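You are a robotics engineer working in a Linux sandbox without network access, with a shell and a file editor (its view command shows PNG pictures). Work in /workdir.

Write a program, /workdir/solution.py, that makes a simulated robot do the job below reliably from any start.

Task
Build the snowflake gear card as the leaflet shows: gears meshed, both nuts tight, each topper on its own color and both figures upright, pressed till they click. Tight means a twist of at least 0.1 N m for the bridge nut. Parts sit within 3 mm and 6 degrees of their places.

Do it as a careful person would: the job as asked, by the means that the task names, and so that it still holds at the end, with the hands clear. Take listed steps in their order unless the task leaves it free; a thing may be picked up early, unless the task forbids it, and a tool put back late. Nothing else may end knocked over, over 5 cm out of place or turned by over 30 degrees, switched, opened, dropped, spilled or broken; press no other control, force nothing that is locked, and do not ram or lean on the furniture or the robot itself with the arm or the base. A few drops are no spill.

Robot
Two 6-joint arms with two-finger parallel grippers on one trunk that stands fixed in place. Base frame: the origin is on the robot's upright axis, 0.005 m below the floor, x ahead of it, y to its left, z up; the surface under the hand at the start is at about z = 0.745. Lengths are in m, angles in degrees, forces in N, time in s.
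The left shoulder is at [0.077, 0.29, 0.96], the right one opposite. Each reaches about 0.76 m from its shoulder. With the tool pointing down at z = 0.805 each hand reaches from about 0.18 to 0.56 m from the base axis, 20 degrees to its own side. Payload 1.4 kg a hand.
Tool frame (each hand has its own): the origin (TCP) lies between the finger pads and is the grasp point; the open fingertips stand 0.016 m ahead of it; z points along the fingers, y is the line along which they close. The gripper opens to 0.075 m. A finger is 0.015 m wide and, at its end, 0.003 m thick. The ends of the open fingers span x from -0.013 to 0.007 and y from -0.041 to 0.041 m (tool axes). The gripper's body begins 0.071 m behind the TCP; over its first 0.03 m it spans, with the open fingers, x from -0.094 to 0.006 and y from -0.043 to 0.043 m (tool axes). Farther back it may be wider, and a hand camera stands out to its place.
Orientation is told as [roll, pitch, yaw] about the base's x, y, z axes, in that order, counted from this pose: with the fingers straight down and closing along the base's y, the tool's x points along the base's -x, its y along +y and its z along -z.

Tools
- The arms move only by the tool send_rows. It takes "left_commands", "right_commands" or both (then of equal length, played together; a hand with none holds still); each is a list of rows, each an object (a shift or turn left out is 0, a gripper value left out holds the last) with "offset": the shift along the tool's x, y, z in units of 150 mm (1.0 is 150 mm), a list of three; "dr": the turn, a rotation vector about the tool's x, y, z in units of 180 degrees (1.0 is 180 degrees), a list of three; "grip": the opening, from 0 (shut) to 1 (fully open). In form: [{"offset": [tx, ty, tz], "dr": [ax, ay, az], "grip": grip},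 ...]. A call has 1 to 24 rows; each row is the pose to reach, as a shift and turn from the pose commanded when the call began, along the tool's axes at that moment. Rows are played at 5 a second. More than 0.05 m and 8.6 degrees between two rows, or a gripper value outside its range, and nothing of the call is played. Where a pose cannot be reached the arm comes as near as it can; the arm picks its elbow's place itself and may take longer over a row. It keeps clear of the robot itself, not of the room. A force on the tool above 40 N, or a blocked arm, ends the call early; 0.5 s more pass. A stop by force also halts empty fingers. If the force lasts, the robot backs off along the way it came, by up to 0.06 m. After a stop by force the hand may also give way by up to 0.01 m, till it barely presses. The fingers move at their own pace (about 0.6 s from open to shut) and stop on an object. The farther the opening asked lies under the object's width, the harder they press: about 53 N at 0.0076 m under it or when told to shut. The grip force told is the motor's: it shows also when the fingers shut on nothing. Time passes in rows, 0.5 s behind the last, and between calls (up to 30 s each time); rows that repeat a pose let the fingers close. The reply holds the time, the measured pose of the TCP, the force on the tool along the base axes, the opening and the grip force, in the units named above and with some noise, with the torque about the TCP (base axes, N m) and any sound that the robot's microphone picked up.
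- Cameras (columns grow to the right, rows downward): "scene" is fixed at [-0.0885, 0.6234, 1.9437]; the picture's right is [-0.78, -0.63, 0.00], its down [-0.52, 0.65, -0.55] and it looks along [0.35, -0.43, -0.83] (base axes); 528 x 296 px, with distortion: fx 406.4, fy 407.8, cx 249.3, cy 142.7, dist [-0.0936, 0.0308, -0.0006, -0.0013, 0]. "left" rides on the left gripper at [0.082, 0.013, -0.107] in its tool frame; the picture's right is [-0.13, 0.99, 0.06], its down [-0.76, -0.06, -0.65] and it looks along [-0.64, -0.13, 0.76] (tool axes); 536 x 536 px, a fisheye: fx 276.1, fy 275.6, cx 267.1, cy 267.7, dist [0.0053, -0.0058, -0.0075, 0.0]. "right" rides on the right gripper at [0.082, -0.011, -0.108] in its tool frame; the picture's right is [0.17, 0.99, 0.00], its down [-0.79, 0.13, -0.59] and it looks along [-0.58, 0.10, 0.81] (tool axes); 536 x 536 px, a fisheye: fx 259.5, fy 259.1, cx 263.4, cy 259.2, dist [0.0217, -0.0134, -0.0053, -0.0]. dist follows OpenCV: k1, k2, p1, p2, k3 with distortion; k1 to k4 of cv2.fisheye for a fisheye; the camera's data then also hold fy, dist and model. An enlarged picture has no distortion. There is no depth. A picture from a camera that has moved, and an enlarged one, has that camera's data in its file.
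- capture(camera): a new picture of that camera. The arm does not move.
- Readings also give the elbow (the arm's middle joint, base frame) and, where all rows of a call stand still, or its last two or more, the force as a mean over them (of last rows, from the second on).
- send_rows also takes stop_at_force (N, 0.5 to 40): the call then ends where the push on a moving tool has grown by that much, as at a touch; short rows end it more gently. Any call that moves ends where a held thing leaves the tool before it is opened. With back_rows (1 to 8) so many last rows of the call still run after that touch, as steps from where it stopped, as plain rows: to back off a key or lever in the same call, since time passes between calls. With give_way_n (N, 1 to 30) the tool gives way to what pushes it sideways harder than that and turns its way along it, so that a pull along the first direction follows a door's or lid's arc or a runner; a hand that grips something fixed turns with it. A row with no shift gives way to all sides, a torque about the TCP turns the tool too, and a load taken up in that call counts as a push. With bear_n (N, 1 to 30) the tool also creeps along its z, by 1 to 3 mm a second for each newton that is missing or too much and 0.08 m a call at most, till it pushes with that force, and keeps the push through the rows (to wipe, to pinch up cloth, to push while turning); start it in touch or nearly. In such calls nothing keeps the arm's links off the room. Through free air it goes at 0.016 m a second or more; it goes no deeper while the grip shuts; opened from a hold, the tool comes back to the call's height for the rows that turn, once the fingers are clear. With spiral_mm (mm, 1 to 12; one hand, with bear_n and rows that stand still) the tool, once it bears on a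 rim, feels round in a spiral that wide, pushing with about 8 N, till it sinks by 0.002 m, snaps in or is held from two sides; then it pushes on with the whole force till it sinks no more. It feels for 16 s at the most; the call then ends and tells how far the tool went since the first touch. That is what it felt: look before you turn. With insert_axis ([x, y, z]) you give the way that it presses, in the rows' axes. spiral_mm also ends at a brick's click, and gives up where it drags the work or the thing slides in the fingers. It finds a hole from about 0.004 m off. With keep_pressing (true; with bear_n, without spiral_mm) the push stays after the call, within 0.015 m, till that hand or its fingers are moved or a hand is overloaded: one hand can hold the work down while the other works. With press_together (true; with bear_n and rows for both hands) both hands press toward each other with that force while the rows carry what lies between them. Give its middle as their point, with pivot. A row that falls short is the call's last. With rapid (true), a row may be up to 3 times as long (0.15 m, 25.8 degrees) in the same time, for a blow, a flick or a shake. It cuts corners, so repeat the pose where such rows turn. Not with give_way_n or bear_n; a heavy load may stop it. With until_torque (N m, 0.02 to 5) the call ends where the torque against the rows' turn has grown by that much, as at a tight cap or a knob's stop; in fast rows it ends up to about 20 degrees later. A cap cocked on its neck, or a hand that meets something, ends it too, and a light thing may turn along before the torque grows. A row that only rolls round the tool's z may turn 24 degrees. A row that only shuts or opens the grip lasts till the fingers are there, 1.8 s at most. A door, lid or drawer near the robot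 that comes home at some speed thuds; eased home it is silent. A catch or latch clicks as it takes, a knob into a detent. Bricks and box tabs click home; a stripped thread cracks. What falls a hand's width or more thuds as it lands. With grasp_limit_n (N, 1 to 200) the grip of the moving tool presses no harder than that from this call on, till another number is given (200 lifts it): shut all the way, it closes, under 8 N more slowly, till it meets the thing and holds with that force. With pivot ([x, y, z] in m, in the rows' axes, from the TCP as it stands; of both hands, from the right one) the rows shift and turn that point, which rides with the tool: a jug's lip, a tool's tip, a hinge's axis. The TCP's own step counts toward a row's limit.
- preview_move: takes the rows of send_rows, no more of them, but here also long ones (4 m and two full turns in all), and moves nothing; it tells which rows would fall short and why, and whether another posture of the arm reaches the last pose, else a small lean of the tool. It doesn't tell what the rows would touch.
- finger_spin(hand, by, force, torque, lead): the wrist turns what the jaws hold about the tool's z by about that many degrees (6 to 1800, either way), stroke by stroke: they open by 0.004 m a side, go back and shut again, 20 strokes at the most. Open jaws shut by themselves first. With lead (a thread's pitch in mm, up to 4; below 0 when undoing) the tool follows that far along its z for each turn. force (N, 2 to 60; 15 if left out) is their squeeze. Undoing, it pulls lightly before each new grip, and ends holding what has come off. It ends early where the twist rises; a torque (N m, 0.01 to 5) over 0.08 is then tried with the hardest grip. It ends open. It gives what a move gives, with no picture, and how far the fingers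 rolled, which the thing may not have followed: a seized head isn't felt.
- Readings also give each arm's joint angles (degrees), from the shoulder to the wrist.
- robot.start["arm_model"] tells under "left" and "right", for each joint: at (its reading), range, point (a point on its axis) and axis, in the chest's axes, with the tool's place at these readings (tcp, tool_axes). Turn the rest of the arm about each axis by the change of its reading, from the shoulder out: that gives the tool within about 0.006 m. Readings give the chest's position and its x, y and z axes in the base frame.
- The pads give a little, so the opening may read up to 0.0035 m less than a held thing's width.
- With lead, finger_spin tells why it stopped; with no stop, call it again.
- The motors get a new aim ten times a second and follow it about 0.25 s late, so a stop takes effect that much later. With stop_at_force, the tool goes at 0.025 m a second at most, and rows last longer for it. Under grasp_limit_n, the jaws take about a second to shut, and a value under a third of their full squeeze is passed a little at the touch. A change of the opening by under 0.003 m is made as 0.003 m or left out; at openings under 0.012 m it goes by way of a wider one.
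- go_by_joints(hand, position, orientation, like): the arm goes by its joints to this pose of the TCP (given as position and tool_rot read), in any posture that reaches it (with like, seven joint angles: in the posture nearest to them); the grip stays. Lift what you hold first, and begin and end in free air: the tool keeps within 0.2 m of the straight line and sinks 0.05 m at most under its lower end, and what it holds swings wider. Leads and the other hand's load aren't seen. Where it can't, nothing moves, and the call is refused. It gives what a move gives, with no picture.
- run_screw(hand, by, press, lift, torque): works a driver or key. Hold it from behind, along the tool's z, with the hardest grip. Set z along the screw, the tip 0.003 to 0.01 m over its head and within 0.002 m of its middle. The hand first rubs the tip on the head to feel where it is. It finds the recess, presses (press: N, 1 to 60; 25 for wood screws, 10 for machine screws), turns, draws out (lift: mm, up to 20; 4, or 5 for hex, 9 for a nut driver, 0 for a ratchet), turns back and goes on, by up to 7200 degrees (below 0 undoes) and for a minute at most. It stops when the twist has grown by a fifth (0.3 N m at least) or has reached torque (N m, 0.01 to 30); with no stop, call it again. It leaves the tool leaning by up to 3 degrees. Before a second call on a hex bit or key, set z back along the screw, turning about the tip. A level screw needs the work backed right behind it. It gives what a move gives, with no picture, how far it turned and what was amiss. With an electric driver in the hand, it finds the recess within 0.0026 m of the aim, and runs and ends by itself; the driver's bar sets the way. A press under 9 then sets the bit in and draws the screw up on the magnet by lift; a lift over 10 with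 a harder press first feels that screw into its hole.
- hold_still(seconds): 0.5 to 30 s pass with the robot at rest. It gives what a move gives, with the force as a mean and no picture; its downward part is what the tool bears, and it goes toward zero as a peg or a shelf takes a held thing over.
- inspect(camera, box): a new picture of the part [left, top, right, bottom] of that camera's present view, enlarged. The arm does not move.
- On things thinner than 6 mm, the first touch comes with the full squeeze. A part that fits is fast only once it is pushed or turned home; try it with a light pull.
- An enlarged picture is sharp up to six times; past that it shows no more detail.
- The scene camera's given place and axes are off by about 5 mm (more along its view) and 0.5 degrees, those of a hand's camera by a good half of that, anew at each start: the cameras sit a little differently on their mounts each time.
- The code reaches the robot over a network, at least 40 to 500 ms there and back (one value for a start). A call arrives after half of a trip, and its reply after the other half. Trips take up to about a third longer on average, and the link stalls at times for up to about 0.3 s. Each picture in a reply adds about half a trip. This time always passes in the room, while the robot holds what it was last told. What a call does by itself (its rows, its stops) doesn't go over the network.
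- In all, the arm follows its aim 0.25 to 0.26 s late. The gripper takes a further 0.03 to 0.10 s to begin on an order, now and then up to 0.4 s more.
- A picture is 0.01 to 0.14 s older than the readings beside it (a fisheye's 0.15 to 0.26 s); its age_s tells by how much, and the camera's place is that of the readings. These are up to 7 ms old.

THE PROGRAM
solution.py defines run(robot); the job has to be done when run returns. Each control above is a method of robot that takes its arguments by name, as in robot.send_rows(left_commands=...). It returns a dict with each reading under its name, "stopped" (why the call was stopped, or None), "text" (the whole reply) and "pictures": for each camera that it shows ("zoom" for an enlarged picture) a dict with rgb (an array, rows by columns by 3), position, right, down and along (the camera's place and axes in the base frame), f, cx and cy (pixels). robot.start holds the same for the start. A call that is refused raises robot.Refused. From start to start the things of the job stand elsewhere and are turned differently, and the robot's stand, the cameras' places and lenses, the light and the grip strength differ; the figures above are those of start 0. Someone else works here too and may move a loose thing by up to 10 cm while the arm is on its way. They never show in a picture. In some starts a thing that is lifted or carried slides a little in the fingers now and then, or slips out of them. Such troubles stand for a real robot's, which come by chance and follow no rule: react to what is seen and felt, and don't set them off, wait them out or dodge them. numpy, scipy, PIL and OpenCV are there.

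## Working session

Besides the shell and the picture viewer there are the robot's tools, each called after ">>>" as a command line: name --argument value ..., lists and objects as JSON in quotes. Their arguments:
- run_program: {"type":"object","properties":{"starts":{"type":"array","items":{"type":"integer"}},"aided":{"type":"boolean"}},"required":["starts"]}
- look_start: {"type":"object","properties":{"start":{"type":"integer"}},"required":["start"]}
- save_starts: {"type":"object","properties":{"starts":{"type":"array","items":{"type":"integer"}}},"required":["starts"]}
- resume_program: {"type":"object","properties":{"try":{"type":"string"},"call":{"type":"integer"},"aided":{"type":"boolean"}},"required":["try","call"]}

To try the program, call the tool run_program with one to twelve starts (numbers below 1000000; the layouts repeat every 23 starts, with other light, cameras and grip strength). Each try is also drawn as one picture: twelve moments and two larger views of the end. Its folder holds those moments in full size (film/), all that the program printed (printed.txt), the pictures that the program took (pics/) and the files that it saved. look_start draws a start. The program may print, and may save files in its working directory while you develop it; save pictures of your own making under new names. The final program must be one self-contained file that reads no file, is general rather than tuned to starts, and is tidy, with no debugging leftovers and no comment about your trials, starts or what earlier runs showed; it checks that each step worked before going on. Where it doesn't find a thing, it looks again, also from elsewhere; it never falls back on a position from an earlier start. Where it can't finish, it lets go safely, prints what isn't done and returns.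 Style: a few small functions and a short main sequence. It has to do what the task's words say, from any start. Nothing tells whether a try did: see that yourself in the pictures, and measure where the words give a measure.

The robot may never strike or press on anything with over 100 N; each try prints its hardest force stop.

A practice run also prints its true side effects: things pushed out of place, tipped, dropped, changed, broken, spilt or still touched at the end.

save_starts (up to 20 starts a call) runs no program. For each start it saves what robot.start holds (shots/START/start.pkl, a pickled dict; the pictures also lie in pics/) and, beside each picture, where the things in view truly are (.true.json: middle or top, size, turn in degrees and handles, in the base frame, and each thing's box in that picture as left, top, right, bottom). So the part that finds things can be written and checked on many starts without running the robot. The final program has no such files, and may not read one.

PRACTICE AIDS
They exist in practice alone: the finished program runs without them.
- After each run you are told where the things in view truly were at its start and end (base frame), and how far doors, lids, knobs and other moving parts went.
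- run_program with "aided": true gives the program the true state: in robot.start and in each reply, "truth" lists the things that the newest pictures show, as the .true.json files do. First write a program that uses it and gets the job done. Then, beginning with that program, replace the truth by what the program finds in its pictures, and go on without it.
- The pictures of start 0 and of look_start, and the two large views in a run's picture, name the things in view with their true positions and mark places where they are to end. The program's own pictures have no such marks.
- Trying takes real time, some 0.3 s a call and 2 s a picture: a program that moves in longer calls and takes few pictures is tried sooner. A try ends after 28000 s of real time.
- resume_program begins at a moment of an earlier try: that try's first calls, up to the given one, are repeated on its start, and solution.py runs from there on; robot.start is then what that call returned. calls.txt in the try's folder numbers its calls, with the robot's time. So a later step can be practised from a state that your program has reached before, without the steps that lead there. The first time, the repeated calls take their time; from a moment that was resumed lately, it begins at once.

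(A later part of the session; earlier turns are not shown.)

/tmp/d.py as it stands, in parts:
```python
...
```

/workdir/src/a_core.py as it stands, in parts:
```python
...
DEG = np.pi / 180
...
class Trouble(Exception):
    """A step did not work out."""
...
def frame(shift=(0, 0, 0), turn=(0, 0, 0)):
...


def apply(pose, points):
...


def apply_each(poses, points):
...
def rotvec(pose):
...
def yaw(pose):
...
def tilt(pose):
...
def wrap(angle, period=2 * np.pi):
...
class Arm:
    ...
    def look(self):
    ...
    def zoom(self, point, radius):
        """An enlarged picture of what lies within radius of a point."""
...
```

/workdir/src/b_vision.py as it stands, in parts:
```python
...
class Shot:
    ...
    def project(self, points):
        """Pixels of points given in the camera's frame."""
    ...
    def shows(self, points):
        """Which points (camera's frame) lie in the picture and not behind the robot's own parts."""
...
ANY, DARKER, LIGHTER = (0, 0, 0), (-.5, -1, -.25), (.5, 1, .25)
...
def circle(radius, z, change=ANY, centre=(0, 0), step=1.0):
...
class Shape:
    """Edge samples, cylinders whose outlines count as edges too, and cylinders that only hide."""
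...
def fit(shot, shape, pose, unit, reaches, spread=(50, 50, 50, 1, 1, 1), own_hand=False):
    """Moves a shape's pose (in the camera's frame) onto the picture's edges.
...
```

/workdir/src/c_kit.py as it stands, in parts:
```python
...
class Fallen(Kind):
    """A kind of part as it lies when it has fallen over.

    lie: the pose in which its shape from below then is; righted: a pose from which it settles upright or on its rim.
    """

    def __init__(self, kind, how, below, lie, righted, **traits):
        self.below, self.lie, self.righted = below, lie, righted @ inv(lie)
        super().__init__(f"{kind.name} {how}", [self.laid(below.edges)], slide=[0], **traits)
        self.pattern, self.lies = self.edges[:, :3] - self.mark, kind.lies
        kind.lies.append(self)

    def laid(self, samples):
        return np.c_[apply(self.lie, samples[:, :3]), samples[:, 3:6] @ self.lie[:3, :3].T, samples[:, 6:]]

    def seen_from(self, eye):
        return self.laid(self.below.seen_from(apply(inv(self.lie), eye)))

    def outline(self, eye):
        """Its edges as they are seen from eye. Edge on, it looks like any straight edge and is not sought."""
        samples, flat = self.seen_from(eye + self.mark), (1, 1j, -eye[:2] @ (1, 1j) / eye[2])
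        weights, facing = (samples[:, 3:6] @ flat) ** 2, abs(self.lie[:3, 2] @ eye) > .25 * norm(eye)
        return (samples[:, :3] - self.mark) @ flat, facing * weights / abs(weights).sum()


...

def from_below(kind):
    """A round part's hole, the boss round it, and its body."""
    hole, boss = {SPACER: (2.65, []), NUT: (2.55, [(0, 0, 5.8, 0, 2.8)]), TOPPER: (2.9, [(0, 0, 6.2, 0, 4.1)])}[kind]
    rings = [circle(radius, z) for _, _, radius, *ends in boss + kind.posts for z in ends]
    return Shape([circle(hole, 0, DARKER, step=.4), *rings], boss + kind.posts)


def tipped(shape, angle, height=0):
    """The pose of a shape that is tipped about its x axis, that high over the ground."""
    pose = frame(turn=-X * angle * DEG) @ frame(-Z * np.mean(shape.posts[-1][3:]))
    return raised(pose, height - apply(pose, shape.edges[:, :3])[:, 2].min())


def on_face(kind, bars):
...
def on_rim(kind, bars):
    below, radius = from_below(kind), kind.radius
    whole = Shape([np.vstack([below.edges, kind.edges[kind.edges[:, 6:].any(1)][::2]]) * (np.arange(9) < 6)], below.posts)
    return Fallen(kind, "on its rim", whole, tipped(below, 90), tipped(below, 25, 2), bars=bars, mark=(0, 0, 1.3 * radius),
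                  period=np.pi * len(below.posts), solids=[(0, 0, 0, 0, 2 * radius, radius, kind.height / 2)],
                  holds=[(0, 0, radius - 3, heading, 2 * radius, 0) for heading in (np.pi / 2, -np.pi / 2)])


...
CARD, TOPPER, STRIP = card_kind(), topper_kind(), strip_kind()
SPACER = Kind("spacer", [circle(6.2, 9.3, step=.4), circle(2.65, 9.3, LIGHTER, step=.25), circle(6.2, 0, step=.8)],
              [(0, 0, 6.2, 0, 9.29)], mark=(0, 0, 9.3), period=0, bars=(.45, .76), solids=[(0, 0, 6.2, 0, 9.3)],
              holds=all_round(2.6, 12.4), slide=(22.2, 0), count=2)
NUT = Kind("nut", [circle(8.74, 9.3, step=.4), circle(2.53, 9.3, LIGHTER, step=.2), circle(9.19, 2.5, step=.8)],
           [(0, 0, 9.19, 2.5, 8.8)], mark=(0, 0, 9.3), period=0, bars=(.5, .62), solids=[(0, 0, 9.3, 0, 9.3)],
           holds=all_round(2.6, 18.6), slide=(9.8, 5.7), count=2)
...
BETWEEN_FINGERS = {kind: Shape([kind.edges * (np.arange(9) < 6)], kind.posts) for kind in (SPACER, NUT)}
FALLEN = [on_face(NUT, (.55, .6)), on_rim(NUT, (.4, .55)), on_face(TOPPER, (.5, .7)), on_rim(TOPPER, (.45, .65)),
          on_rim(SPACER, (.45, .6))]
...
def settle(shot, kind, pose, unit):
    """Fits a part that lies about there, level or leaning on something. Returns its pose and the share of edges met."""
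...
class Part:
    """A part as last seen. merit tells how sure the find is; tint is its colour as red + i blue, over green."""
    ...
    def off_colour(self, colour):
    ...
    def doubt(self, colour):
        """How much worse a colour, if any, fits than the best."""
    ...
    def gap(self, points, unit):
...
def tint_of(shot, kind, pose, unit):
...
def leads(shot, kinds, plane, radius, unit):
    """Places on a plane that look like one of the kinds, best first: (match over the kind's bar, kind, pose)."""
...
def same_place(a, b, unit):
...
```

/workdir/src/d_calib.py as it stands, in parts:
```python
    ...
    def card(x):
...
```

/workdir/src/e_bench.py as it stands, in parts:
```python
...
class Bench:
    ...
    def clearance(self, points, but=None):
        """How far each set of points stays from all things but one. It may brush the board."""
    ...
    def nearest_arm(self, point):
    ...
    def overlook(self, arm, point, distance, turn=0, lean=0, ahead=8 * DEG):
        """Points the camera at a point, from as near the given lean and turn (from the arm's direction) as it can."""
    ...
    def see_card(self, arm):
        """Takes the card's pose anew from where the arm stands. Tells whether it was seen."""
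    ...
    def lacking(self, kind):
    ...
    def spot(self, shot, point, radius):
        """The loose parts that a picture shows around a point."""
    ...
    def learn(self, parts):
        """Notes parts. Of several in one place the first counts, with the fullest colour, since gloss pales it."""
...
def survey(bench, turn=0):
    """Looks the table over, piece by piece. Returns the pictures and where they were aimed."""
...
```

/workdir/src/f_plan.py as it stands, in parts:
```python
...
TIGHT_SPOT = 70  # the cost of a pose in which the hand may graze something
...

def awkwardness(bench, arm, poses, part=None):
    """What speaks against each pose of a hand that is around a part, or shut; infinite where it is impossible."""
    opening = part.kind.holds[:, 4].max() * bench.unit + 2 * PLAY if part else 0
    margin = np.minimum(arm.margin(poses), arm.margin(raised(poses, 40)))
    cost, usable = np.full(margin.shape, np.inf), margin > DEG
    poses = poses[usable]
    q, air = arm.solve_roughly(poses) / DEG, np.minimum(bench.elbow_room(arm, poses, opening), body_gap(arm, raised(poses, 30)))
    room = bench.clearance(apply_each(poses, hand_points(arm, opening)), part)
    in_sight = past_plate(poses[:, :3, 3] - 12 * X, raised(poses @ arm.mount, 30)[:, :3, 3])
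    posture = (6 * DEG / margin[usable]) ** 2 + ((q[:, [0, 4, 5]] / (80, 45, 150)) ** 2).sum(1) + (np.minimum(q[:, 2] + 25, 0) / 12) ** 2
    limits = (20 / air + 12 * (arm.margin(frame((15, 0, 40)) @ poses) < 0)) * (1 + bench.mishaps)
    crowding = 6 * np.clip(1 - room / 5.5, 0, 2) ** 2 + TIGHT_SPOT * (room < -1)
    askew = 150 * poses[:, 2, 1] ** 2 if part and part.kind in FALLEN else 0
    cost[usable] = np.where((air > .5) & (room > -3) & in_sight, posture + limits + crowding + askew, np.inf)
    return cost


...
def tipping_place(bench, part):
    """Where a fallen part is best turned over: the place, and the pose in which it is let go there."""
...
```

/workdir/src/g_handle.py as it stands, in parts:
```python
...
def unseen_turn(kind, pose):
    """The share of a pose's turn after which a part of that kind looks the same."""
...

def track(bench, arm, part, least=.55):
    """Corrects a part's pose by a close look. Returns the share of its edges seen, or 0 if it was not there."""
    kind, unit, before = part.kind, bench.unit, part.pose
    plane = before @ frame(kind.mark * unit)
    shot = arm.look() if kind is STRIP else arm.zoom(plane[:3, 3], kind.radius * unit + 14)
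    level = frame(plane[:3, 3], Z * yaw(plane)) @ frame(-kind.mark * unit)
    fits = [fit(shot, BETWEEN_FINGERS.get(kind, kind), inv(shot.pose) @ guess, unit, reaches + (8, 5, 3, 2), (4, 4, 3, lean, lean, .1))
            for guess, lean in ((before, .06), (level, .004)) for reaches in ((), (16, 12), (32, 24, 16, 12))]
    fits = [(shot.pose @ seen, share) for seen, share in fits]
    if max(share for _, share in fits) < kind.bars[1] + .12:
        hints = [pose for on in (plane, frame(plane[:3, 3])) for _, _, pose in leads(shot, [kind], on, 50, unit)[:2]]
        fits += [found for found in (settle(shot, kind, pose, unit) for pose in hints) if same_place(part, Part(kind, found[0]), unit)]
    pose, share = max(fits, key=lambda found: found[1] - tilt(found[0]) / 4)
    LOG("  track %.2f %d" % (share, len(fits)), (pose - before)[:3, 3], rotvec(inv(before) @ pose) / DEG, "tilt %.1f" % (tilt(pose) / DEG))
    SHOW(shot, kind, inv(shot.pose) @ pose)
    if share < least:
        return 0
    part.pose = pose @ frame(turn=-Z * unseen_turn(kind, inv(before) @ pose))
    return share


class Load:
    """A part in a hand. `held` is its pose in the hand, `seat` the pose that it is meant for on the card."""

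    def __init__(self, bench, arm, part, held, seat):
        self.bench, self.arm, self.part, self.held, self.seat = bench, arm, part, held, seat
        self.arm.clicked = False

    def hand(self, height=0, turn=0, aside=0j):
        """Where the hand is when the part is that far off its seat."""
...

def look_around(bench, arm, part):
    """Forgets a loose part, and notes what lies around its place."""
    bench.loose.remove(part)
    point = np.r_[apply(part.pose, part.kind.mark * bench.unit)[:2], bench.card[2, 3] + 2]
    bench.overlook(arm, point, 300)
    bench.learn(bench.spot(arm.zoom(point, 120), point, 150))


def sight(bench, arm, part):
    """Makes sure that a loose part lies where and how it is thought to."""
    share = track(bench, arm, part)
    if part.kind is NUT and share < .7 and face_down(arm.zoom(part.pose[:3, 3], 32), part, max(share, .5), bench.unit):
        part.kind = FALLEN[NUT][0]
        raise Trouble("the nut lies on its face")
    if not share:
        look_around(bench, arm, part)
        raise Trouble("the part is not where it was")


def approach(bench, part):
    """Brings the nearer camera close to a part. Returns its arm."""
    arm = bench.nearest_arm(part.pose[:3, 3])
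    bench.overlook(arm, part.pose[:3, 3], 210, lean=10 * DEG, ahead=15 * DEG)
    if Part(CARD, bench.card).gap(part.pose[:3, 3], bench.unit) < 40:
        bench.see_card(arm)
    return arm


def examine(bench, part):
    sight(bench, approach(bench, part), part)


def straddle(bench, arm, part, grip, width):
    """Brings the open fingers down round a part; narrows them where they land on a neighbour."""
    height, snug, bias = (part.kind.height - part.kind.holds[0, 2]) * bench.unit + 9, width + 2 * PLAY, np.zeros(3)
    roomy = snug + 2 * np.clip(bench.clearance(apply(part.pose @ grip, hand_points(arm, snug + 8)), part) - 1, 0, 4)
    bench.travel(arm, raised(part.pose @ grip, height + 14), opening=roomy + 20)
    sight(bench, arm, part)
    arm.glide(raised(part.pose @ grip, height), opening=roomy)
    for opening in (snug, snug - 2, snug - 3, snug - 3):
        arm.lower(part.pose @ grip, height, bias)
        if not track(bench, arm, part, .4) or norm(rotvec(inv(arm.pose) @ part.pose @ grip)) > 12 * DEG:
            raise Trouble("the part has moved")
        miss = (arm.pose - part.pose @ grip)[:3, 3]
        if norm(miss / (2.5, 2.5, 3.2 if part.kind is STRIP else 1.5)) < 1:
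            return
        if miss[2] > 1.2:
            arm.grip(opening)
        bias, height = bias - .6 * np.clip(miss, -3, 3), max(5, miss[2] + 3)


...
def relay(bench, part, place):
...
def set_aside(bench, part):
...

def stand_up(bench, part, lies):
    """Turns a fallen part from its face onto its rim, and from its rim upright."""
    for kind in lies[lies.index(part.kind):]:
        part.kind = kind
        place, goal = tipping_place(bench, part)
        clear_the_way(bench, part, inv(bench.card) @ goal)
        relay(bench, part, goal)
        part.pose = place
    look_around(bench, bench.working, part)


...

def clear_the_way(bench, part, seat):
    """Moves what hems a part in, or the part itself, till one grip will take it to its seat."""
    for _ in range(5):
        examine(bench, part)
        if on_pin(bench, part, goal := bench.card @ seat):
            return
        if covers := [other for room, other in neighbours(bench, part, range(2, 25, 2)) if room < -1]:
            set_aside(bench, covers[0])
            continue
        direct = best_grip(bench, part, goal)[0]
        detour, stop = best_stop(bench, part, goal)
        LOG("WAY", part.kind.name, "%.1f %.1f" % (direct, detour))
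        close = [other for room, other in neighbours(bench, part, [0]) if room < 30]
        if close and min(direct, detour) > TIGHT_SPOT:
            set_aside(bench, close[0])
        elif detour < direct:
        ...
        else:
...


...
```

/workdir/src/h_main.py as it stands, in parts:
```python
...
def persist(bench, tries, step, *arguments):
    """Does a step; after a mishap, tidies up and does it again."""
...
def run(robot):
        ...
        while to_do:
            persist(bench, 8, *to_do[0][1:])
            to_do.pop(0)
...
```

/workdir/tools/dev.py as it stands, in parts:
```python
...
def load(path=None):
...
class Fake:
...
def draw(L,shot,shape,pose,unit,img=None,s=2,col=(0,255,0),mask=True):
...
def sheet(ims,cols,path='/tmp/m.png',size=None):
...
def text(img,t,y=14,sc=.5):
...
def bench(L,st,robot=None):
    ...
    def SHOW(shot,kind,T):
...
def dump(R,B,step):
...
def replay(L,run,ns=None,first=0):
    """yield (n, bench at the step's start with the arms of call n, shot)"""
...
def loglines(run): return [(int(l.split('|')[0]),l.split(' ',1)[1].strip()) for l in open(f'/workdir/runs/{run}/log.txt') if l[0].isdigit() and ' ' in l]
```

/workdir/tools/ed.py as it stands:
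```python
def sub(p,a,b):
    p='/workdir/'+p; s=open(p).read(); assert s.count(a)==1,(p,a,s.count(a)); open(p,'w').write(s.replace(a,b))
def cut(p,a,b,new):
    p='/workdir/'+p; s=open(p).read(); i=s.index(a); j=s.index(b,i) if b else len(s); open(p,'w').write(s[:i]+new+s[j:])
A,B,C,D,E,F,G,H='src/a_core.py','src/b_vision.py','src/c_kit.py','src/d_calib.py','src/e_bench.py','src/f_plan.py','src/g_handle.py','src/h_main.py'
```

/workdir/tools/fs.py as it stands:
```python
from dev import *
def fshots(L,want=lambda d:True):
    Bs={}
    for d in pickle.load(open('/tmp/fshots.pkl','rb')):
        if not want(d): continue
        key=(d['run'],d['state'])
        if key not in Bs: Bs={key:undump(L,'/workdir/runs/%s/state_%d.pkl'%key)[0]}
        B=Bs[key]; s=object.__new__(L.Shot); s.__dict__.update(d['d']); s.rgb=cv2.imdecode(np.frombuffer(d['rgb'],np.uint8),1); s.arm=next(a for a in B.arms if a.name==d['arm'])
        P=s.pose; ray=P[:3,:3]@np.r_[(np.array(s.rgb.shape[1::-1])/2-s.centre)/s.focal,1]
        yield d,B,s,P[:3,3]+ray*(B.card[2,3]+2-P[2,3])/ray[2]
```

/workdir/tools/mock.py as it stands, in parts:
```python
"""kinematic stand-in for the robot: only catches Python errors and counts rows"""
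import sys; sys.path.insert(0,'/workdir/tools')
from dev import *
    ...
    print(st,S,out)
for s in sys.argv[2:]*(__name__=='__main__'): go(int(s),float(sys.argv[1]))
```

```bash
cd /workdir; cat > /tmp/e4.py <<'E'
import sys; sys.path.insert(0,'/workdir/tools')
from ed import *
sub(C,'period=np.pi * len(below.posts), ','period=np.pi if kind is SPACER else 2 * np.pi, ')
cut(G,'def track(','class Load','''def track(bench, arm, part, least=.55, any_lie=False):
    """Corrects a part's pose, and if asked also the way it lies, by a close look. Tells whether it was there."""
    kind, unit, before = part.kind, bench.unit, part.pose
    middle = apply(before, kind.mark * unit)
    shot = arm.look() if kind is STRIP else arm.zoom(middle, kind.radius * unit + 14)
    level = frame(middle, Z * yaw(before)) @ frame(-kind.mark * unit)
    fits = [fit(shot, BETWEEN_FINGERS.get(kind, kind), inv(shot.pose) @ guess, unit, reaches + (8, 5, 3, 2), (4, 4, 3, lean, lean, .1))
            for guess, lean in ((before, .06), (level, .004)) for reaches in ((), (16, 12), (32, 24, 16, 12))]
    fits = [(kind, shot.pose @ seen, share) for seen, share in fits]
    if max(share for *_, share in fits) < kind.bars[1] + .12:
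        for lie in kind.lies if any_lie else [kind]:
            plane = before @ frame(lie.mark * unit)
            hints = [pose for on in (plane, frame(plane[:3, 3])) for _, _, pose in leads(shot, [lie], on, 50, unit)[:2]]
            fits += [(lie, *settle(shot, lie, pose, unit)) for pose in hints if same_place(part, Part(lie, pose), 1.5 * unit)]
    lie, pose, share = max(fits, key=lambda found: found[2] - tilt(found[1]) / 4)
    LOG("  track %.2f %d" % (share, len(fits)), (pose - before)[:3, 3], rotvec(inv(before) @ pose) / DEG, "tilt %.1f" % (tilt(pose) / DEG), *["%s %.2f" % (k.name[-4:], max([0] + [f[2] for f in fits if f[0] is k])) for k in kind.lies if any_lie and len(fits) > 6])
    SHOW(shot, lie, inv(shot.pose) @ pose)
    if share < least:
        return False
    part.kind, part.pose = lie, pose @ frame(turn=-Z * unseen_turn(lie, inv(before) @ pose))
    return True


''')
E
python /tmp/e4.py; cat > tools/lies.py <<'E'
"""close looks of round parts, upright and fallen"""
import sys,re; sys.path.insert(0,'/workdir/tools')
from dev import *
def collect():
    L=load(); out=[]
    for run in sorted(glob.glob('/workdir/runs/03[3478]_start*')):
        run=run.split('/')[-1]; ll=loglines(run); want={}
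        for i,(n,l) in enumerate(ll):
            if l.startswith('PICK') and l.split()[1] in('nut','spacer','topper') and not (run<'037_' and l.split()[1]=='topper' and n%3) and ('rim' in l or not run.startswith('037')):
                p=np.array(re.search(r'\[(.*)\]',l)[1].split(),float); k=l.split()[1]+' on its rim'*('rim' in l)
                for m in [m for m,t in ll[:i] if t.startswith('track')][-1:]+[m for m,t in ll[i:] if t.startswith('track')][:1]: want[m]=(k,p)
        if run=='037_start65': want={n:('false spacer',p) for n,(k,p) in want.items()}
        if run=='038_start92': want.update({n:('nut on its face',np.array([363,-5,751.])) for n,l in ll if n>420 and l.startswith('track')})
        if run=='038_start98': want.update({n:('nut on its face',np.array([310,-188,745.])) for n,l in ll if n>660 and l.startswith('track')})
        try:
          for n,B,s in replay(L,run,want):
            a=s.arm; d={k:v for k,v in s.__dict__.items() if k not in('arm','rgb','clear','truth')}
            out.append(dict(run=run,n=n,kind=want[n][0],p=want[n][1],unit=B.unit,d=d,cal=(a.name,a.errors,a.mount,a.drift,a.fade),rgb=cv2.imencode('.png',s.rgb)[1],ground=B.board[0][2,3]))
        except Exception as e: print(run,e)
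    pickle.dump(out,open('/tmp/lies.pkl','wb')); print(len(out))
def looks(L,want=lambda d:True):
    B=bench(L,92)
    for d in pickle.load(open('/tmp/lies.pkl','rb')):
        if not want(d): continue
        a=next(a for a in B.arms if a.name==d['cal'][0]); _,a.errors,a.mount,a.drift,a.fade=d['cal']; B.unit=d['unit']
        s=object.__new__(L.Shot); s.__dict__.update(d['d'],arm=a,clear=None,rgb=cv2.imdecode(d['rgb'],1)); a.zoom=lambda *x:s
        P=s.pose; ray=P[:3,:3]@np.r_[(np.array(s.rgb.shape[1::-1])/2-s.centre)/s.focal,1]; z=d['p'][2]+9*B.unit
        yield d,B,a,s,P[:3,3]+ray*(z-P[2,3])/ray[2]-L.Z*9*B.unit
if __name__=='__main__': collect()
E
time python tools/lies.py; cat > /tmp/l1.py <<'E'
import sys,collections; sys.path.insert(0,'/workdir/tools')
from lies import *
L=load(); K={k.name:k for k in L.KINDS}; last=[0]; L.LOG=lambda *a:last.__setitem__(0,a); C=collections.Counter()
for d,B,a,s,p in looks(L):
    part=L.Part(K[d['kind'].replace('false ','').split()[0]],L.frame(p)); ok=L.track(B,a,part,.0,True); l=last[0]; C[d['kind'],part.kind.name]+=1
    sh=sorted(float(x.split()[-1]) for x in l[4:])
    if ' ' in d['kind'] or part.kind.name!=d['kind'] or sh and sh[-1]-sh[-2]<.12: print(d['run'][1:].replace('_start','/'),d['n'],d['kind'][-8:],'OK ' if part.kind.name==d['kind'] else 'BAD',*l[3:])
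print(C)
E
time python /tmp/l1.py
```

```text
593
33/29 261 spacer OK  tilt 8.2 acer 0.24  rim 0.19
33/29 263 spacer BAD tilt 14.0 acer 0.15  rim 0.46
37/60 298  its rim BAD tilt 0.0
37/60 300  its rim OK  tilt 0.4 nut 0.37 face 0.23  rim 0.64
37/60 317  its rim OK  tilt 1.6 nut 0.27 face 0.00  rim 0.33
37/60 319  its rim OK  tilt 0.4 nut 0.40 face 0.25  rim 0.79
37/60 336  its rim OK  tilt 1.2 nut 0.25 face 0.00  rim 0.29
37/60 338  its rim OK  tilt 0.3 nut 0.44 face 0.00  rim 0.76
37/60 355  its rim BAD tilt 7.4
37/60 357  its rim OK  tilt 0.6 nut 0.43 face 0.00  rim 0.74
37/61 293  its rim OK  tilt 0.6 acer 0.24  rim 0.80
37/61 295  its rim OK  tilt 1.4 acer 0.49  rim 0.84
37/61 316  its rim OK  tilt 2.3 acer 0.24  rim 0.27
37/61 318  its rim OK  tilt 0.8 acer 0.45  rim 0.86
37/61 333  its rim BAD tilt 0.0 acer 0.24  rim 0.26
37/61 336  its rim OK  tilt 1.0 acer 0.44  rim 0.88
37/61 351  its rim OK  tilt 0.2 acer 0.26  rim 0.28
37/61 353  its rim OK  tilt 0.1 acer 0.50  rim 0.84
37/61 368  its rim OK  tilt 0.3 acer 0.22  rim 0.29
37/61 371  its rim OK  tilt 0.6 acer 0.45  rim 0.91
37/65 322 e spacer BAD tilt 0.1
37/65 325 e spacer BAD tilt 0.0
37/65 341 e spacer BAD tilt 0.1
37/65 344 e spacer BAD tilt 0.6
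37/65 360 e spacer BAD tilt 2.2
37/65 363 e spacer BAD tilt 2.6
37/65 379 e spacer BAD tilt 1.2
37/65 382 e spacer BAD tilt 0.7
38/102 723 topper BAD tilt 3.0 pper 0.21 face 0.00  rim 0.26
38/102 744 topper OK  tilt 0.0 pper 0.22 face 0.00  rim 0.17
38/92 427 its face OK  tilt 0.3 nut 0.50 face 0.65  rim 0.37
38/92 442 its face OK  tilt 0.7 nut 0.49 face 0.70  rim 0.32
38/92 457 its face OK  tilt 1.4 nut 0.50 face 0.66  rim 0.33
38/92 472 its face OK  tilt 0.3 nut 0.48 face 0.66  rim 0.34
38/92 487 its face OK  tilt 0.6 nut 0.46 face 0.69  rim 0.46
38/92 502 its face OK  tilt 0.1 nut 0.44 face 0.63  rim 0.36
38/98 312 spacer OK  tilt 3.1 acer 0.20  rim 0.19
38/98 314 spacer BAD tilt 13.0 acer 0.18  rim 0.41
38/98 666 its face OK  tilt 0.9 nut 0.51 face 0.58  rim 0.26
38/98 679 its face OK  tilt 0.1 nut 0.53 face 0.58  rim 0.23
38/98 681 its face OK  tilt 0.8 nut 0.49 face 0.54  rim 0.28
38/98 694 its face OK  tilt 0.8 nut 0.53 face 0.60  rim 0.29
38/98 696 its face OK  tilt 0.9 nut 0.47 face 0.50  rim 0.35
38/98 709 its face OK  tilt 0.6 nut 0.54 face 0.58  rim 0.26
38/98 711 its face OK  tilt 1.0 nut 0.46 face 0.53  rim 0.26
38/98 724 its face OK  tilt 0.5 nut 0.53 face 0.61  rim 0.28
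38/98 737 its face OK  tilt 0.4 nut 0.51 face 0.61  rim 0.27
38/98 739 its face OK  tilt 0.8 nut 0.48 face 0.50  rim 0.22
38/98 752 its face OK  tilt 0.7 nut 0.54 face 0.58  rim 0.27
38/98 765 its face BAD tilt 1.4 nut 0.53 face 0.51  rim 0.24
38/98 768 its face BAD tilt 0.3 nut 0.53 face 0.51  rim 0.25
Counter({('topper', 'topper'): 245, ('nut', 'nut'): 158, ('spacer', 'spacer'): 142, ('nut on its face', 'nut on its face'): 17, ('spacer on its rim', 'spacer on its rim'): 9, ('false spacer', 'spacer'): 8, ('nut on its rim', 'nut on its rim'): 6, ('spacer', 'spacer on its rim'): 2, ('nut on its rim', 'nut'): 2, ('nut on its face', 'nut'): 2, ('spacer on its rim', 'spacer'): 1, ('topper', 'topper on its rim'): 1})
real	0m36.089s
user	0m26.413s
sys	0m2.242s

real	4m1.633s
user	4m0.577s
sys	0m0.472s
```

```bash
cd /workdir; cat > /tmp/l2.py <<'E'
import sys,collections; sys.path.insert(0,'/workdir/tools')
from lies import *
L=load(); K={k.name:k for k in L.KINDS+L.FALLEN}; last=[0]; L.LOG=lambda *a:last.__setitem__(0,a); ims=[]
for d,B,a,s,p in looks(L,lambda d:(d['run'][-2:],d['n']) in(('92',442),('98',666),('98',681),('98',768),('60',300),('60',338))):
    part=L.Part(K['nut on its face'],L.frame(p)); ok=L.track(B,a,part,.0,'rim' in d['kind']); T=L.inv(s.pose)@part.pose; c=L.apply(T,part.kind.mark*B.unit); h=int(19*s.focal[0]/c[2]*2)
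    im=draw(L,s,part.kind,T,B.unit); ims.append(text(cv2.resize(cv2.getRectSubPix(cv2.convertScaleAbs(im,alpha=1.6),(2*h,2*h),tuple(map(float,s.project(c)*2)))[::-1,::-1],(500,500)),last[0][0]))
sheet(ims,3)
E
python /tmp/l2.py
```

```text
(no output)
```

View /tmp/m.png

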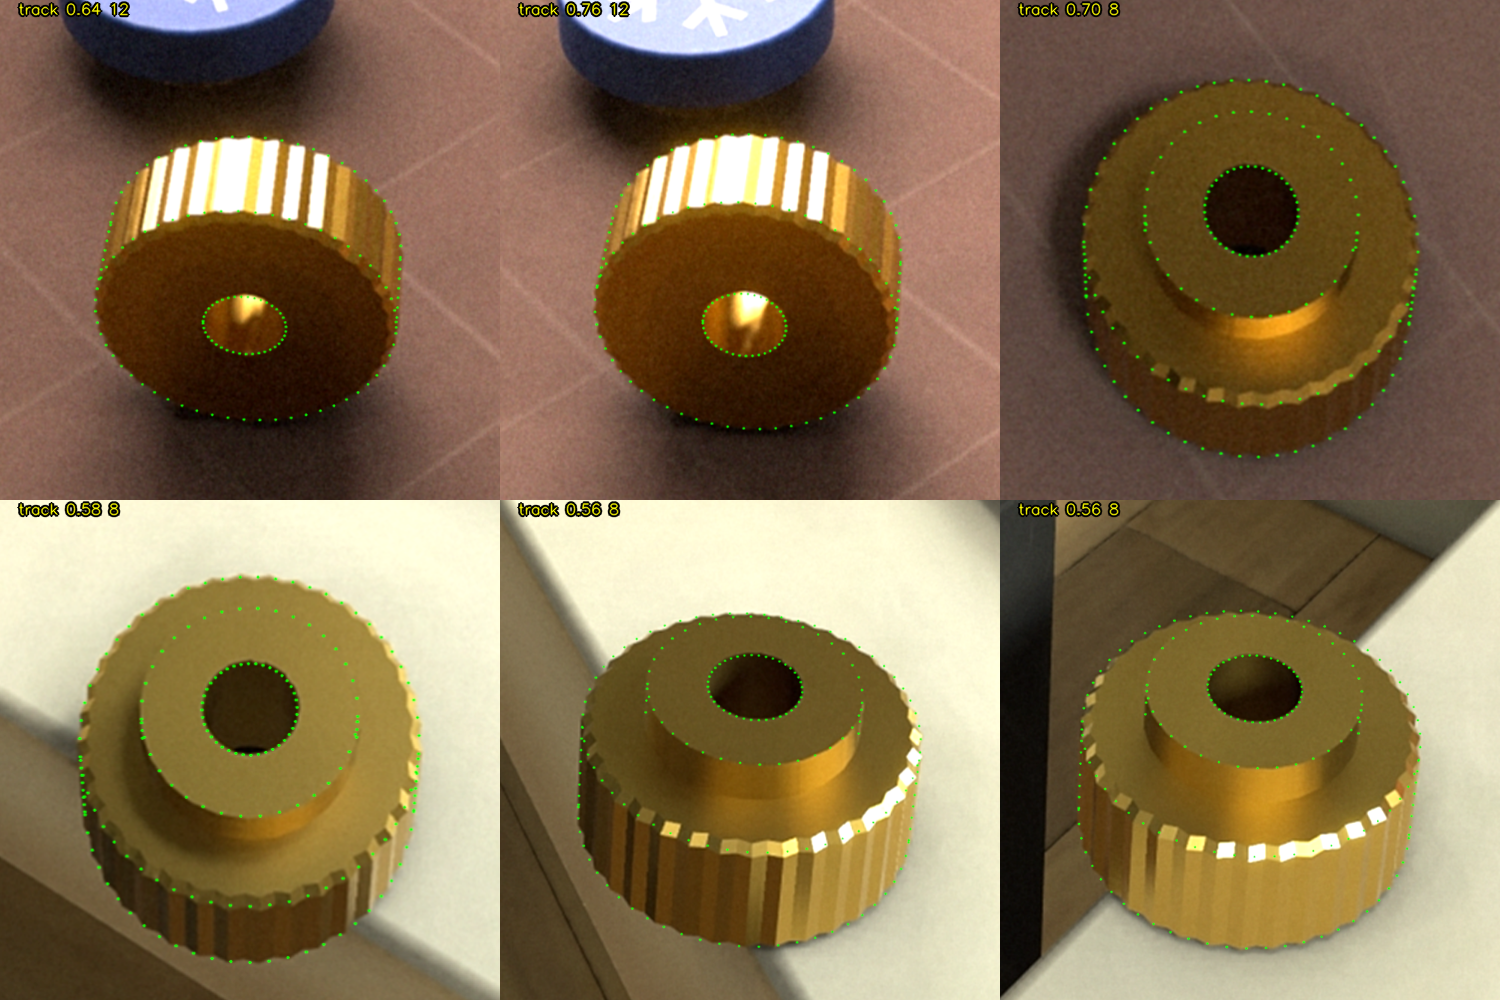

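```bash
cd /workdir; cat > /tmp/l3.py <<'E'
import sys,copy; sys.path.insert(0,'/workdir/tools')
from lies import *
L=load(); from lib import *
K={k.name:k for k in L.KINDS+L.FALLEN}; k=K['nut on its face']; D=[]; U=[]
for i,(d,B,a,s,p) in enumerate(looks(L,lambda d:d['kind'] in('nut on its face','nut'))):
    if d['kind']=='nut' and i%3: continue
    part=Part(K[d['kind']],frame(p)); track(B,a,part,.0); T=inv(s.pose)@part.pose; s.arm=copy.copy(a); (U if d['kind']=='nut' else D).append((s,T,B.unit))
def shares(S,r,z,hs,rs,boss=5.8,foot=None,hole=2.55,R=9.19,top=8.8):
    sh=Shape([circle(hole,0,DARKER,step=hs),circle(boss,0),circle(r,z,step=rs),circle(R,top,step=.8)]+([circle(boss,z)] if foot else []),[(0,0,boss,0,z),(0,0,R,z+.01,top)])
    return np.array([fit(s,sh,T@frame(k.lie[:3,3]*u,rotvec(k.lie)),u,(12,8,5,3,2),(4,4,3,.06,.06,.1))[1] for s,T,u in S])
for a in [(9.19,2.5,.4,1),(8.74,2.5,.4,1),(8.74,2.3,.4,1),(8.9,2.5,.4,1),(8.74,2.7,.4,1),(8.74,2.1,.4,1),(9.19,2.8,.4,1),(8.74,2.3,.2,1),(8.74,2.3,.2,.4),(8.74,2.3,.2,1,5.8,1),(8.74,2.3,.2,1,5.7),(8.74,2.3,.2,1,5.9),(8.74,2.3,.2,1,5.8,0,2.5),(9.19,2.5,.2,1)]:
    f=shares(D,*a); u=shares(U,*a); print(a,'face min %.2f mean %.2f | upright max %.2f mean %.2f'%(f.min(),f.mean(),u.max(),u.mean()))
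print(np.sort([fit(s,BETWEEN_FINGERS[NUT],T,u,(5,3,2),(4,4,3,.06,.06,.1))[1] for s,T,u in U])[[0,1,2,10,25]])
E
python /tmp/l3.py
```

```text
(9.19, 2.5, 0.4, 1) face min 0.51 mean 0.66 | upright max 0.53 mean 0.43
(8.74, 2.5, 0.4, 1) face min 0.59 mean 0.70 | upright max 0.52 mean 0.41
(8.74, 2.3, 0.4, 1) face min 0.62 mean 0.73 | upright max 0.52 mean 0.41
(8.9, 2.5, 0.4, 1) face min 0.57 mean 0.65 | upright max 0.51 mean 0.41
(8.74, 2.7, 0.4, 1) face min 0.57 mean 0.66 | upright max 0.53 mean 0.40
(8.74, 2.1, 0.4, 1) face min 0.57 mean 0.71 | upright max 0.53 mean 0.41
(9.19, 2.8, 0.4, 1) face min 0.67 mean 0.75 | upright max 0.52 mean 0.42
(8.74, 2.3, 0.2, 1) face min 0.68 mean 0.78 | upright max 0.57 mean 0.50
(8.74, 2.3, 0.2, 0.4) face min 0.62 mean 0.73 | upright max 0.54 mean 0.43
(8.74, 2.3, 0.2, 1, 5.8, 1) face min 0.68 mean 0.77 | upright max 0.55 mean 0.47
(8.74, 2.3, 0.2, 1, 5.7) face min 0.62 mean 0.70 | upright max 0.60 mean 0.50
(8.74, 2.3, 0.2, 1, 5.9) face min 0.71 mean 0.79 | upright max 0.58 mean 0.50
(8.74, 2.3, 0.2, 1, 5.8, 0, 2.5) face min 0.67 mean 0.77 | upright max 0.60 mean 0.51
(9.19, 2.5, 0.2, 1) face min 0.59 mean 0.73 | upright max 0.61 mean 0.52
[0.66 0.7  0.7  0.76 0.81]
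```

```bash
cd /workdir; cat > /tmp/e5.py <<'E'
import sys; sys.path.insert(0,'/workdir/tools')
from ed import *
cut(C,'def from_below','def tipped','''def from_below(kind):
    """A round part's hole and its tiers (radius, foot, top)."""
    hole, *tiers = {SPACER: [2.65, (6.2, 0, 9.3)], NUT: [2.55, (5.85, 0, 2.3), (9.19, 2.8, 8.8)],
                    TOPPER: [2.9, (6.2, 0, 4.1), (10.45, 4.05, 8.72)]}[kind]
    rings = [circle(radius, z) for radius, *ends in tiers for z in ends]
    return Shape([circle(hole, 0, DARKER, step=.4), *rings], [(0, 0, *tier) for tier in tiers])


''')
cut(G,'def look_around','def straddle','''def look_around(bench, arm, part):
    """Forgets a loose part, and notes what lies around its place."""
    bench.loose.remove(part)
    point = np.r_[apply(part.pose, part.kind.mark * bench.unit)[:2], bench.card[2, 3] + 2]
    bench.overlook(arm, point, 300)
    bench.learn(bench.spot(arm.zoom(point, 120), point, 150))


def sight(bench, arm, part):
    """Makes sure that a loose part lies where and how it is thought to."""
    kind = part.kind
    if not track(bench, arm, part, .5 if kind in FALLEN else .55, any_lie=True):
        look_around(bench, arm, part)
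        raise Trouble("the part is not where it was")
    if part.kind is not kind:
        raise Trouble("the part lies another way up")


def approach(bench, part, turn=0):
    """Brings the nearer camera close to a part. Returns its arm."""
    arm = bench.nearest_arm(part.pose[:3, 3])
    bench.overlook(arm, part.pose[:3, 3], 210, turn, 10 * DEG, 15 * DEG)
    if Part(CARD, bench.card).gap(part.pose[:3, 3], bench.unit) < 40:
        bench.see_card(arm)
    return arm


def examine(bench, part):
    sight(bench, approach(bench, part), part)


''')
E
python /tmp/e5.py; sed -i 's/in looks(L):/in looks(L,lambda d:"nut" in d["kind"]):/' /tmp/l1.py; python /tmp/l1.py | grep -v '^38/9.*OK.*face 0.[78]'; cat > /tmp/l4.py <<'E'
import pickle,collections
F=pickle.load(open('/tmp/fallen.pkl','rb'))
for r,ns,t in F: print(r,ns[:1],t['name'],t['centre'],t.get('tilt'))
print(collections.Counter((d['run'][9:],d['kind'],d['span']) for d in pickle.load(open('/tmp/fshots.pkl','rb'))))
E
python /tmp/l4.py; cat /tmp/sol_drop.py
```

```text
34/14 502 nut OK  tilt 0.1 nut 0.49 face 0.38  rim 0.28
37/60 298  its rim BAD tilt 0.0
37/60 300  its rim OK  tilt 1.7 nut 0.37 face 0.24  rim 0.78
37/60 317  its rim BAD tilt 2.5
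37/60 319  its rim OK  tilt 0.7 nut 0.40 face 0.00  rim 0.85
37/60 336  its rim BAD tilt 0.0
37/60 338  its rim OK  tilt 1.5 nut 0.44 face 0.00  rim 0.85
37/60 355  its rim BAD tilt 7.4
37/60 357  its rim OK  tilt 0.7 nut 0.43 face 0.00  rim 0.83
38/92 427 its face OK  tilt 0.4 nut 0.50 face 0.69  rim 0.37
38/98 739 its face BAD tilt 0.0 nut 0.48 face 0.33  rim 0.24
Counter({('nut', 'nut'): 158, ('nut on its face', 'nut on its face'): 18, ('nut on its rim', 'nut'): 4, ('nut on its rim', 'nut on its rim'): 4, ('nut on its face', 'nut'): 1})
035_start36 [613] teal snowflake topper [0.477, -0.213, 0.744] 180
035_start36 [960] red snowflake topper [0.349, -0.193, 0.752] 94
035_start37 [983] bridge nut [0.423, 0.199, 0.759] 90
035_start37 [1478] green snowflake topper [0.546, 0.224, 0.748] 180
035_start38 [706] teal snowflake topper [0.517, -0.295, 0.758] 180
035_start38 [1063] green snowflake topper [0.593, -0.132, 0.764] 180
035_start39 [1178] red snowflake topper [0.558, -0.028, 0.781] 17
035_start40 [585] bridge nut [0.363, 0.031, 0.752] 90
035_start41 [729] blue snowflake topper [0.409, -0.086, 0.758] 94
035_start42 [631] steel spacer [0.552, -0.187, 0.75] 180
035_start42 [631] teal snowflake topper [0.597, -0.185, 0.749] 154
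035_start42 [893] blue snowflake topper [0.584, -0.154, 0.757] 131
035_start43 [436] steel spacer [0.561, -0.136, 0.759] 90
035_start43 [436] white bridge strip [0.403, 0.105, 0.763] 21
035_start44 [621] yellow gear [0.541, 0.017, 0.775] 31
035_start44 [621] pink gear [0.559, -0.004, 0.778] 59
035_start45 [457] bridge nut [0.499, -0.008, 0.749] 180
035_start45 [659] teal snowflake topper [0.485, -0.184, 0.753] 162
035_start45 [1096] blue snowflake topper [0.429, -0.109, 0.779] 94
035_start46 [499] bridge nut [0.366, -0.07, 0.757] 180
035_start46 [1162] bridge nut [0.515, -0.082, 0.787] 180
Counter({('45', 'topper', 1265): 81, ('37', 'nut', 1151): 76, ('36', 'topper', 1121): 73, ('36', 'mug', 1393): 73, ('37', 'topper', 1642): 73, ('37', 'gingerbread man', 1910): 73, ('38', 'topper', 868): 73, ('38', 'topper', 1227): 73, ('39', 'topper', 1341): 73, ('41', 'topper', 892): 73, ('42', 'topper', 793): 73, ('42', 'topper', 1055): 73, ('46', 'mug', 1325): 73, ('44', 'strip', 787): 72, ('43', 'spacer', 604): 71, ('45', 'topper', 827): 60, ('40', 'nut', 753): 47, ('45', 'nut', 571): 16, ('46', 'nut', 598): 16, ('36', 'topper', 701): 14})
import sys; sys.path.insert(0,'/workdir/tools')
from dev import *
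def patch(L,R,B):
    rng=np.random.default_rng(R.st); carry=L.Load.carry; done=set(); persist=L.persist
    def drop_carry(load,height):
        key=(load.part.kind.name,load.part.colour,len(B.built))
        if key in done or rng.random()>(.45 if load.part.kind in L.GEARS else .75): done.add(key); return carry(load,height)
        done.add(key); arm=load.arm; play=arm.play
        def bad(aims,opening=None,**o):
            del arm.play; k=int(rng.integers(1,min(len(aims)-1,20))); w=arm.width
            aims=[s for a,b in zip([arm.aim]+aims,aims) for s in arm.divide(a,b,False)][:k+2]; origin=L.inv(arm.chain(arm.aim,False))
            rows=[{"offset":(s[:3,3]/150).tolist(),"dr":(L.rotvec(s)/np.pi).tolist(),"grip":(w+8)/75*(i>=k-1)} for i,s in enumerate(origin@arm.chain(a,False) for a in aims)]
            r=arm.read(arm.call('send_rows',**{arm.name+'_commands':rows})); arm.partner.read(r); R.log('DROP',key,(L.inv(B.card)@arm.pose@load.held)[:3,3])
            for a in (arm.partner,arm): a.resync(a.q)
            arm.grip(0); raise L.Stopped('dropped')
        arm.play=bad
        try: return carry(load,height)
        finally: arm.__dict__.pop('play',None)
    L.Load.carry=drop_carry
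    def P(bench,tries,step,*a):
        try: return persist(bench,tries,(lambda *a:None) if step is L.tighten else step,*a)
        except (L.Trouble,LookupError) as e:
            R.log('GIVEN UP',e); print('given up',e); L.recover(bench)
            if a and a[0] in (L.SPACER,L.STRIP): raise
    L.persist=P
def run(robot): full(robot,patch=patch)
```

```bash
cd /workdir; cat > /tmp/e6.py <<'E'
import sys; sys.path.insert(0,'/workdir/tools')
from ed import *
sub(C,'on_face(NUT, (.55, .6))','on_face(NUT, (.45, .6))')
sub(G,'part, .5 if kind in FALLEN else .55, any_lie=True)','part, any_lie=True)')
sub(G,'''    part.kind, part.pose = lie,''','''    if lie is not kind:
        part.tint = tint_of(shot, lie, pose, unit)
    part.kind, part.pose = lie,''')
cut(G,'def approach','    if Part(CARD','''def approach(bench, part):
    """Brings the nearer camera close to a part, facing it if it stands on its rim. Returns that arm."""
    arm = bench.nearest_arm(place := part.pose[:3, 3])
    facing = wrap(yaw(part.pose) + np.arctan2(*(place - arm.shoulder)[:2]), np.pi)
    bench.overlook(arm, place, 210, .7 * facing * (part.kind in FALLEN), 10 * DEG, 15 * DEG)
''')
cut(G,'def stand_up','def clear_the_way','''def stand_up(bench, part):
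    """Turns a fallen part from its face onto its rim, and from its rim upright."""
    lies = part.kind.lies
    for part.kind in lies[lies.index(part.kind):]:
        place, goal = tipping_place(bench, part)
        clear_the_way(bench, part, inv(bench.card) @ goal)
        relay(bench, part, goal)
        part.pose = place
    look_around(bench, bench.working, part)


def find_fallen(bench, kind, views):
    """Looks closely at what may be a fallen part of a kind, till one bears that out."""
    suspects = []
    for part in sorted((part for view in views for part in bench.suspects(*view, kind.lies[1:])), key=lambda part: -part.merit):
        if len(suspects) < 8 and not any(same_place(part, other, bench.unit) for other in suspects):
            suspects.append(part)
    for part in suspects:
        LOG("SUSPECT", part.kind.name, "%.2f" % part.merit, part.pose[:3, 3], len(suspects))
        with contextlib.suppress(Trouble):
            if track(bench, approach(bench, part), part, .6, any_lie=True):
                return bench.learn([part])


def seek(bench, kind, colour, goal):
    """A loose part of a kind and colour, near a goal. If none is known: looks again, for a fallen one, and under the strip."""
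    def known():
        return [part for part in bench.loose if part.kind is kind and part.doubt(colour) < .15]

    for turn in (50, -50, 0, None):
        for part in [part for part in bench.loose if part.kind in kind.lies[1:]][:1]:
            stand_up(bench, part)
        if parts := sorted(known(), key=lambda part: part.off_colour(colour) if colour else -part.merit):
            return min(parts[:1 if colour else bench.lacking(kind)], key=lambda part: norm((part.pose - goal)[:3, 3]))
        if turn is None:
            raise LookupError(f"the {kind.name} is nowhere to be seen")
        for strip in [part for part in bench.loose if part.kind is STRIP and not turn]:
            set_aside(bench, strip)
        views = survey(bench, turn * DEG)
        if not known():
            find_fallen(bench, kind, views)


''')
sub(G,'''        if not track(bench, arm, part, .4) or norm(''','''        there = track(bench, arm, part, .4) or view_blocked(bench, arm, arm.pose, part)
        if not there or norm(''')
sub(F,'def awkwardness(','''def view_blocked(bench, arm, poses, part):
    """At which poses of a hand other things stand between its camera and the part at its fingertips."""
    return bench.clearance(apply_each(poses, np.linspace(arm.mount[:3, 3], 10 * Z, 16)[1:-4]), part) < 2


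def awkwardness(''')
sub(F,'+ TIGHT_SPOT * (room < -1)','+ TIGHT_SPOT * (room < -1) + 4 * view_blocked(bench, arm, poses, part)')
sub(H,'persist(bench, 8,','persist(bench, 12,')
E
python /tmp/e6.py; cat > /tmp/l5.py <<'E'
import sys,collections; sys.path.insert(0,'/workdir/tools')
from fs import *
L=load(); K={k.name:k for k in L.KINDS}; S=collections.defaultdict(list)
T={('37',1151):(423,199),('40',753):(363,31),('43',604):(561,-136),('41',892):(409,-86),('36',1121):(349,-193),('38',868):(517,-295)}; t=time.time(); cnt=collections.Counter()
T={k:v for k,v in T.items() if k[0] in sys.argv[1:]}
for d,B,s,pt in fshots(L,lambda d:(d['run'][9:],d['span']) in T):
    key=(d['run'][9:],d['span']); k=K[d['kind']]; cnt[key]+=1
    for p in B.suspects(s,pt,k.lies[1:]): S[key+(min(2,(cnt[key]-1)//25),)].append((round(float(p.merit),2),p.kind.name[-4:].strip(),'TRUE' if L.norm(p.pose[:2,3]-T[key])<25 else tuple(int(v) for v in p.pose[:2,3])))
for k,v in S.items(): v.sort(key=lambda x:-x[0]); print(k,len(v),'true',[x[0] for x in v if x[2]=='TRUE'][:5],'false',[x for x in v if x[2]!='TRUE'][:4])
print(time.time()-t)
E
python /tmp/l5.py 37 40 43 & python /tmp/l5.py 41 36 38; wait
```

```text
('36', 1121, 0) 10 true [] false [(0.25, 'face', (476, -215)), (0.24, 'face', (477, -212)), (0.23, 'face', (477, -216)), (0.23, 'rim', (640, -199))]
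('36', 1121, 1) 25 true [] false [(0.24, 'face', (476, -214)), (0.24, 'face', (476, -214)), (0.2, 'face', (476, -210)), (0.19, 'face', (478, -213))]
('36', 1121, 2) 13 true [] false [(0.25, 'face', (476, -214)), (0.21, 'face', (478, -216)), (0.2, 'face', (476, -211)), (0.14, 'rim', (504, 128))]
('38', 868, 0) 16 true [0.2, 0.19, 0.19, 0.19, 0.18] false [(0.23, 'rim', (389, -149)), (0.16, 'rim', (401, -147)), (0.14, 'rim', (391, 59)), (0.12, 'rim', (343, -373))]
('38', 868, 1) 8 true [0.21, 0.18, 0.15] false [(0.15, 'rim', (375, -140)), (0.13, 'rim', (371, 54)), (0.13, 'rim', (400, -142)), (0.03, 'rim', (553, 70))]
('38', 868, 2) 11 true [0.22, 0.22, 0.21, 0.21] false [(0.17, 'rim', (355, -143)), (0.16, 'rim', (388, -148)), (0.13, 'rim', (370, -147)), (0.12, 'rim', (353, -146))]
('41', 892, 0) 17 true [0.03, 0.03] false [(0.13, 'rim', (738, 351)), (0.11, 'rim', (259, 463)), (0.11, 'rim', (295, 33)), (0.11, 'rim', (380, 123))]
('41', 892, 1) 19 true [] false [(0.18, 'rim', (327, 237)), (0.15, 'rim', (616, 308)), (0.15, 'rim', (620, 306)), (0.15, 'rim', (482, 289))]
('41', 892, 2) 15 true [] false [(0.16, 'rim', (294, 35)), (0.12, 'rim', (330, 36)), (0.12, 'rim', (292, 33)), (0.11, 'rim', (324, 34))]
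209.62579989433289
('37', 1151, 0) 15 true [] false [(0.16, 'rim', (449, 283)), (0.11, 'rim', (449, 274)), (0.08, 'rim', (301, 228)), (0.08, 'rim', (429, 289))]
('37', 1151, 1) 21 true [0.2, 0.15] false [(0.33, 'rim', (643, -128)), (0.24, 'rim', (640, -127)), (0.23, 'rim', (253, 224)), (0.15, 'rim', (631, -93))]
('37', 1151, 2) 17 true [] false [(0.26, 'rim', (457, 285)), (0.2, 'rim', (305, 237)), (0.09, 'rim', (449, 274)), (0.07, 'rim', (442, 283))]
('40', 753, 0) 11 true [] false [(0.22, 'rim', (524, -194)), (0.09, 'rim', (293, 84)), (0.09, 'rim', (516, 70)), (0.08, 'rim', (294, 105))]
('40', 753, 1) 8 true [] false [(0.11, 'rim', (532, 78)), (0.09, 'rim', (676, -298)), (0.07, 'rim', (516, 71)), (0.07, 'rim', (531, 79))]
('43', 604, 0) 110 true [0.24, 0.16, 0.04] false [(0.25, 'rim', (374, 230)), (0.25, 'rim', (363, -241)), (0.2, 'rim', (575, -188)), (0.17, 'rim', (272, 12))]
('43', 604, 1) 143 true [0.23, 0.22] false [(0.24, 'rim', (431, 210)), (0.2, 'rim', (431, 226)), (0.2, 'rim', (584, 472)), (0.19, 'rim', (496, -25))]
('43', 604, 2) 131 true [0.28] false [(0.22, 'rim', (591, 317)), (0.22, 'rim', (603, 329)), (0.22, 'rim', (593, 329)), (0.21, 'rim', (601, 317))]
242.5365309715271
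```

```bash
cd /workdir; cat > /tmp/l6.py <<'E'
import sys; sys.path.insert(0,'/workdir/tools')
from fs import *
L=load(); K={k.name:k for k in L.KINDS}; ims=[]
T={('37',1151):(423,199,759),('40',753):(363,31,752),('41',892):(409,-86,758)}
def crop(s,k,p,u,t,dr=True):
    T=L.inv(s.pose)@p; c=L.apply(T,k.mark*u*.8); sc=s.focal[0]/c[2]; z=max(1,round(7/sc)); im=draw(L,s,k,T,u,s=z) if dr else cv2.resize(s.rgb,None,fx=z,fy=z); h=int(24*sc*z)
    return text(cv2.resize(cv2.getRectSubPix(im,(2*h,2*h),tuple(map(float,s.project(c)*z)))[::-1,::-1],(200,200)),t)
fp=[]
for d,B,s,pt in fshots(L,lambda d:(d['run'][9:],d['span']) in T):
    k=K[d['kind']].lies[-1]; t=np.array(T[d['run'][9:],d['span']],float)
    if d['n']%5==0: fp+=[(p.merit,crop(s,k,p.pose,B.unit,'F %.2f'%p.merit)) for p in B.suspects(s,pt,[k])]
    if not s.shows(L.apply(L.inv(s.pose),t+15*np.array([L.X,-L.X,L.Y,-L.Y]))).all(): continue
    H=sorted([h for a in(-45,45) for b in(-45,45) for h in L.leads(s,[k],L.frame(pt+(a,b,8)),70,B.unit)],key=lambda h:-h[0]); h=[(i,m,p) for i,(m,_,p) in enumerate(H) if L.norm(p[:2,3]-t[:2])<12]
    if not h: ims.append(crop(s,k,L.frame(t-L.Z*12),B.unit,'%s/%d none'%(d['run'][9:],d['n']),False)); continue
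    fits=[(i,m*k.bars[0],*L.settle(s,k,p,B.unit)) for i,m,p in h]; i,m,p,sh=max(fits,key=lambda f:f[3]); ims.append(crop(s,k,p,B.unit,'%d #%d %.2f %.2f'%(d['n'],i,m,sh)))
print(len(ims)); sheet(ims[:36]+[i for _,i in sorted(fp,key=lambda f:-f[0])[:9]],9)
E
python /tmp/l6.py
```

```text
18
```

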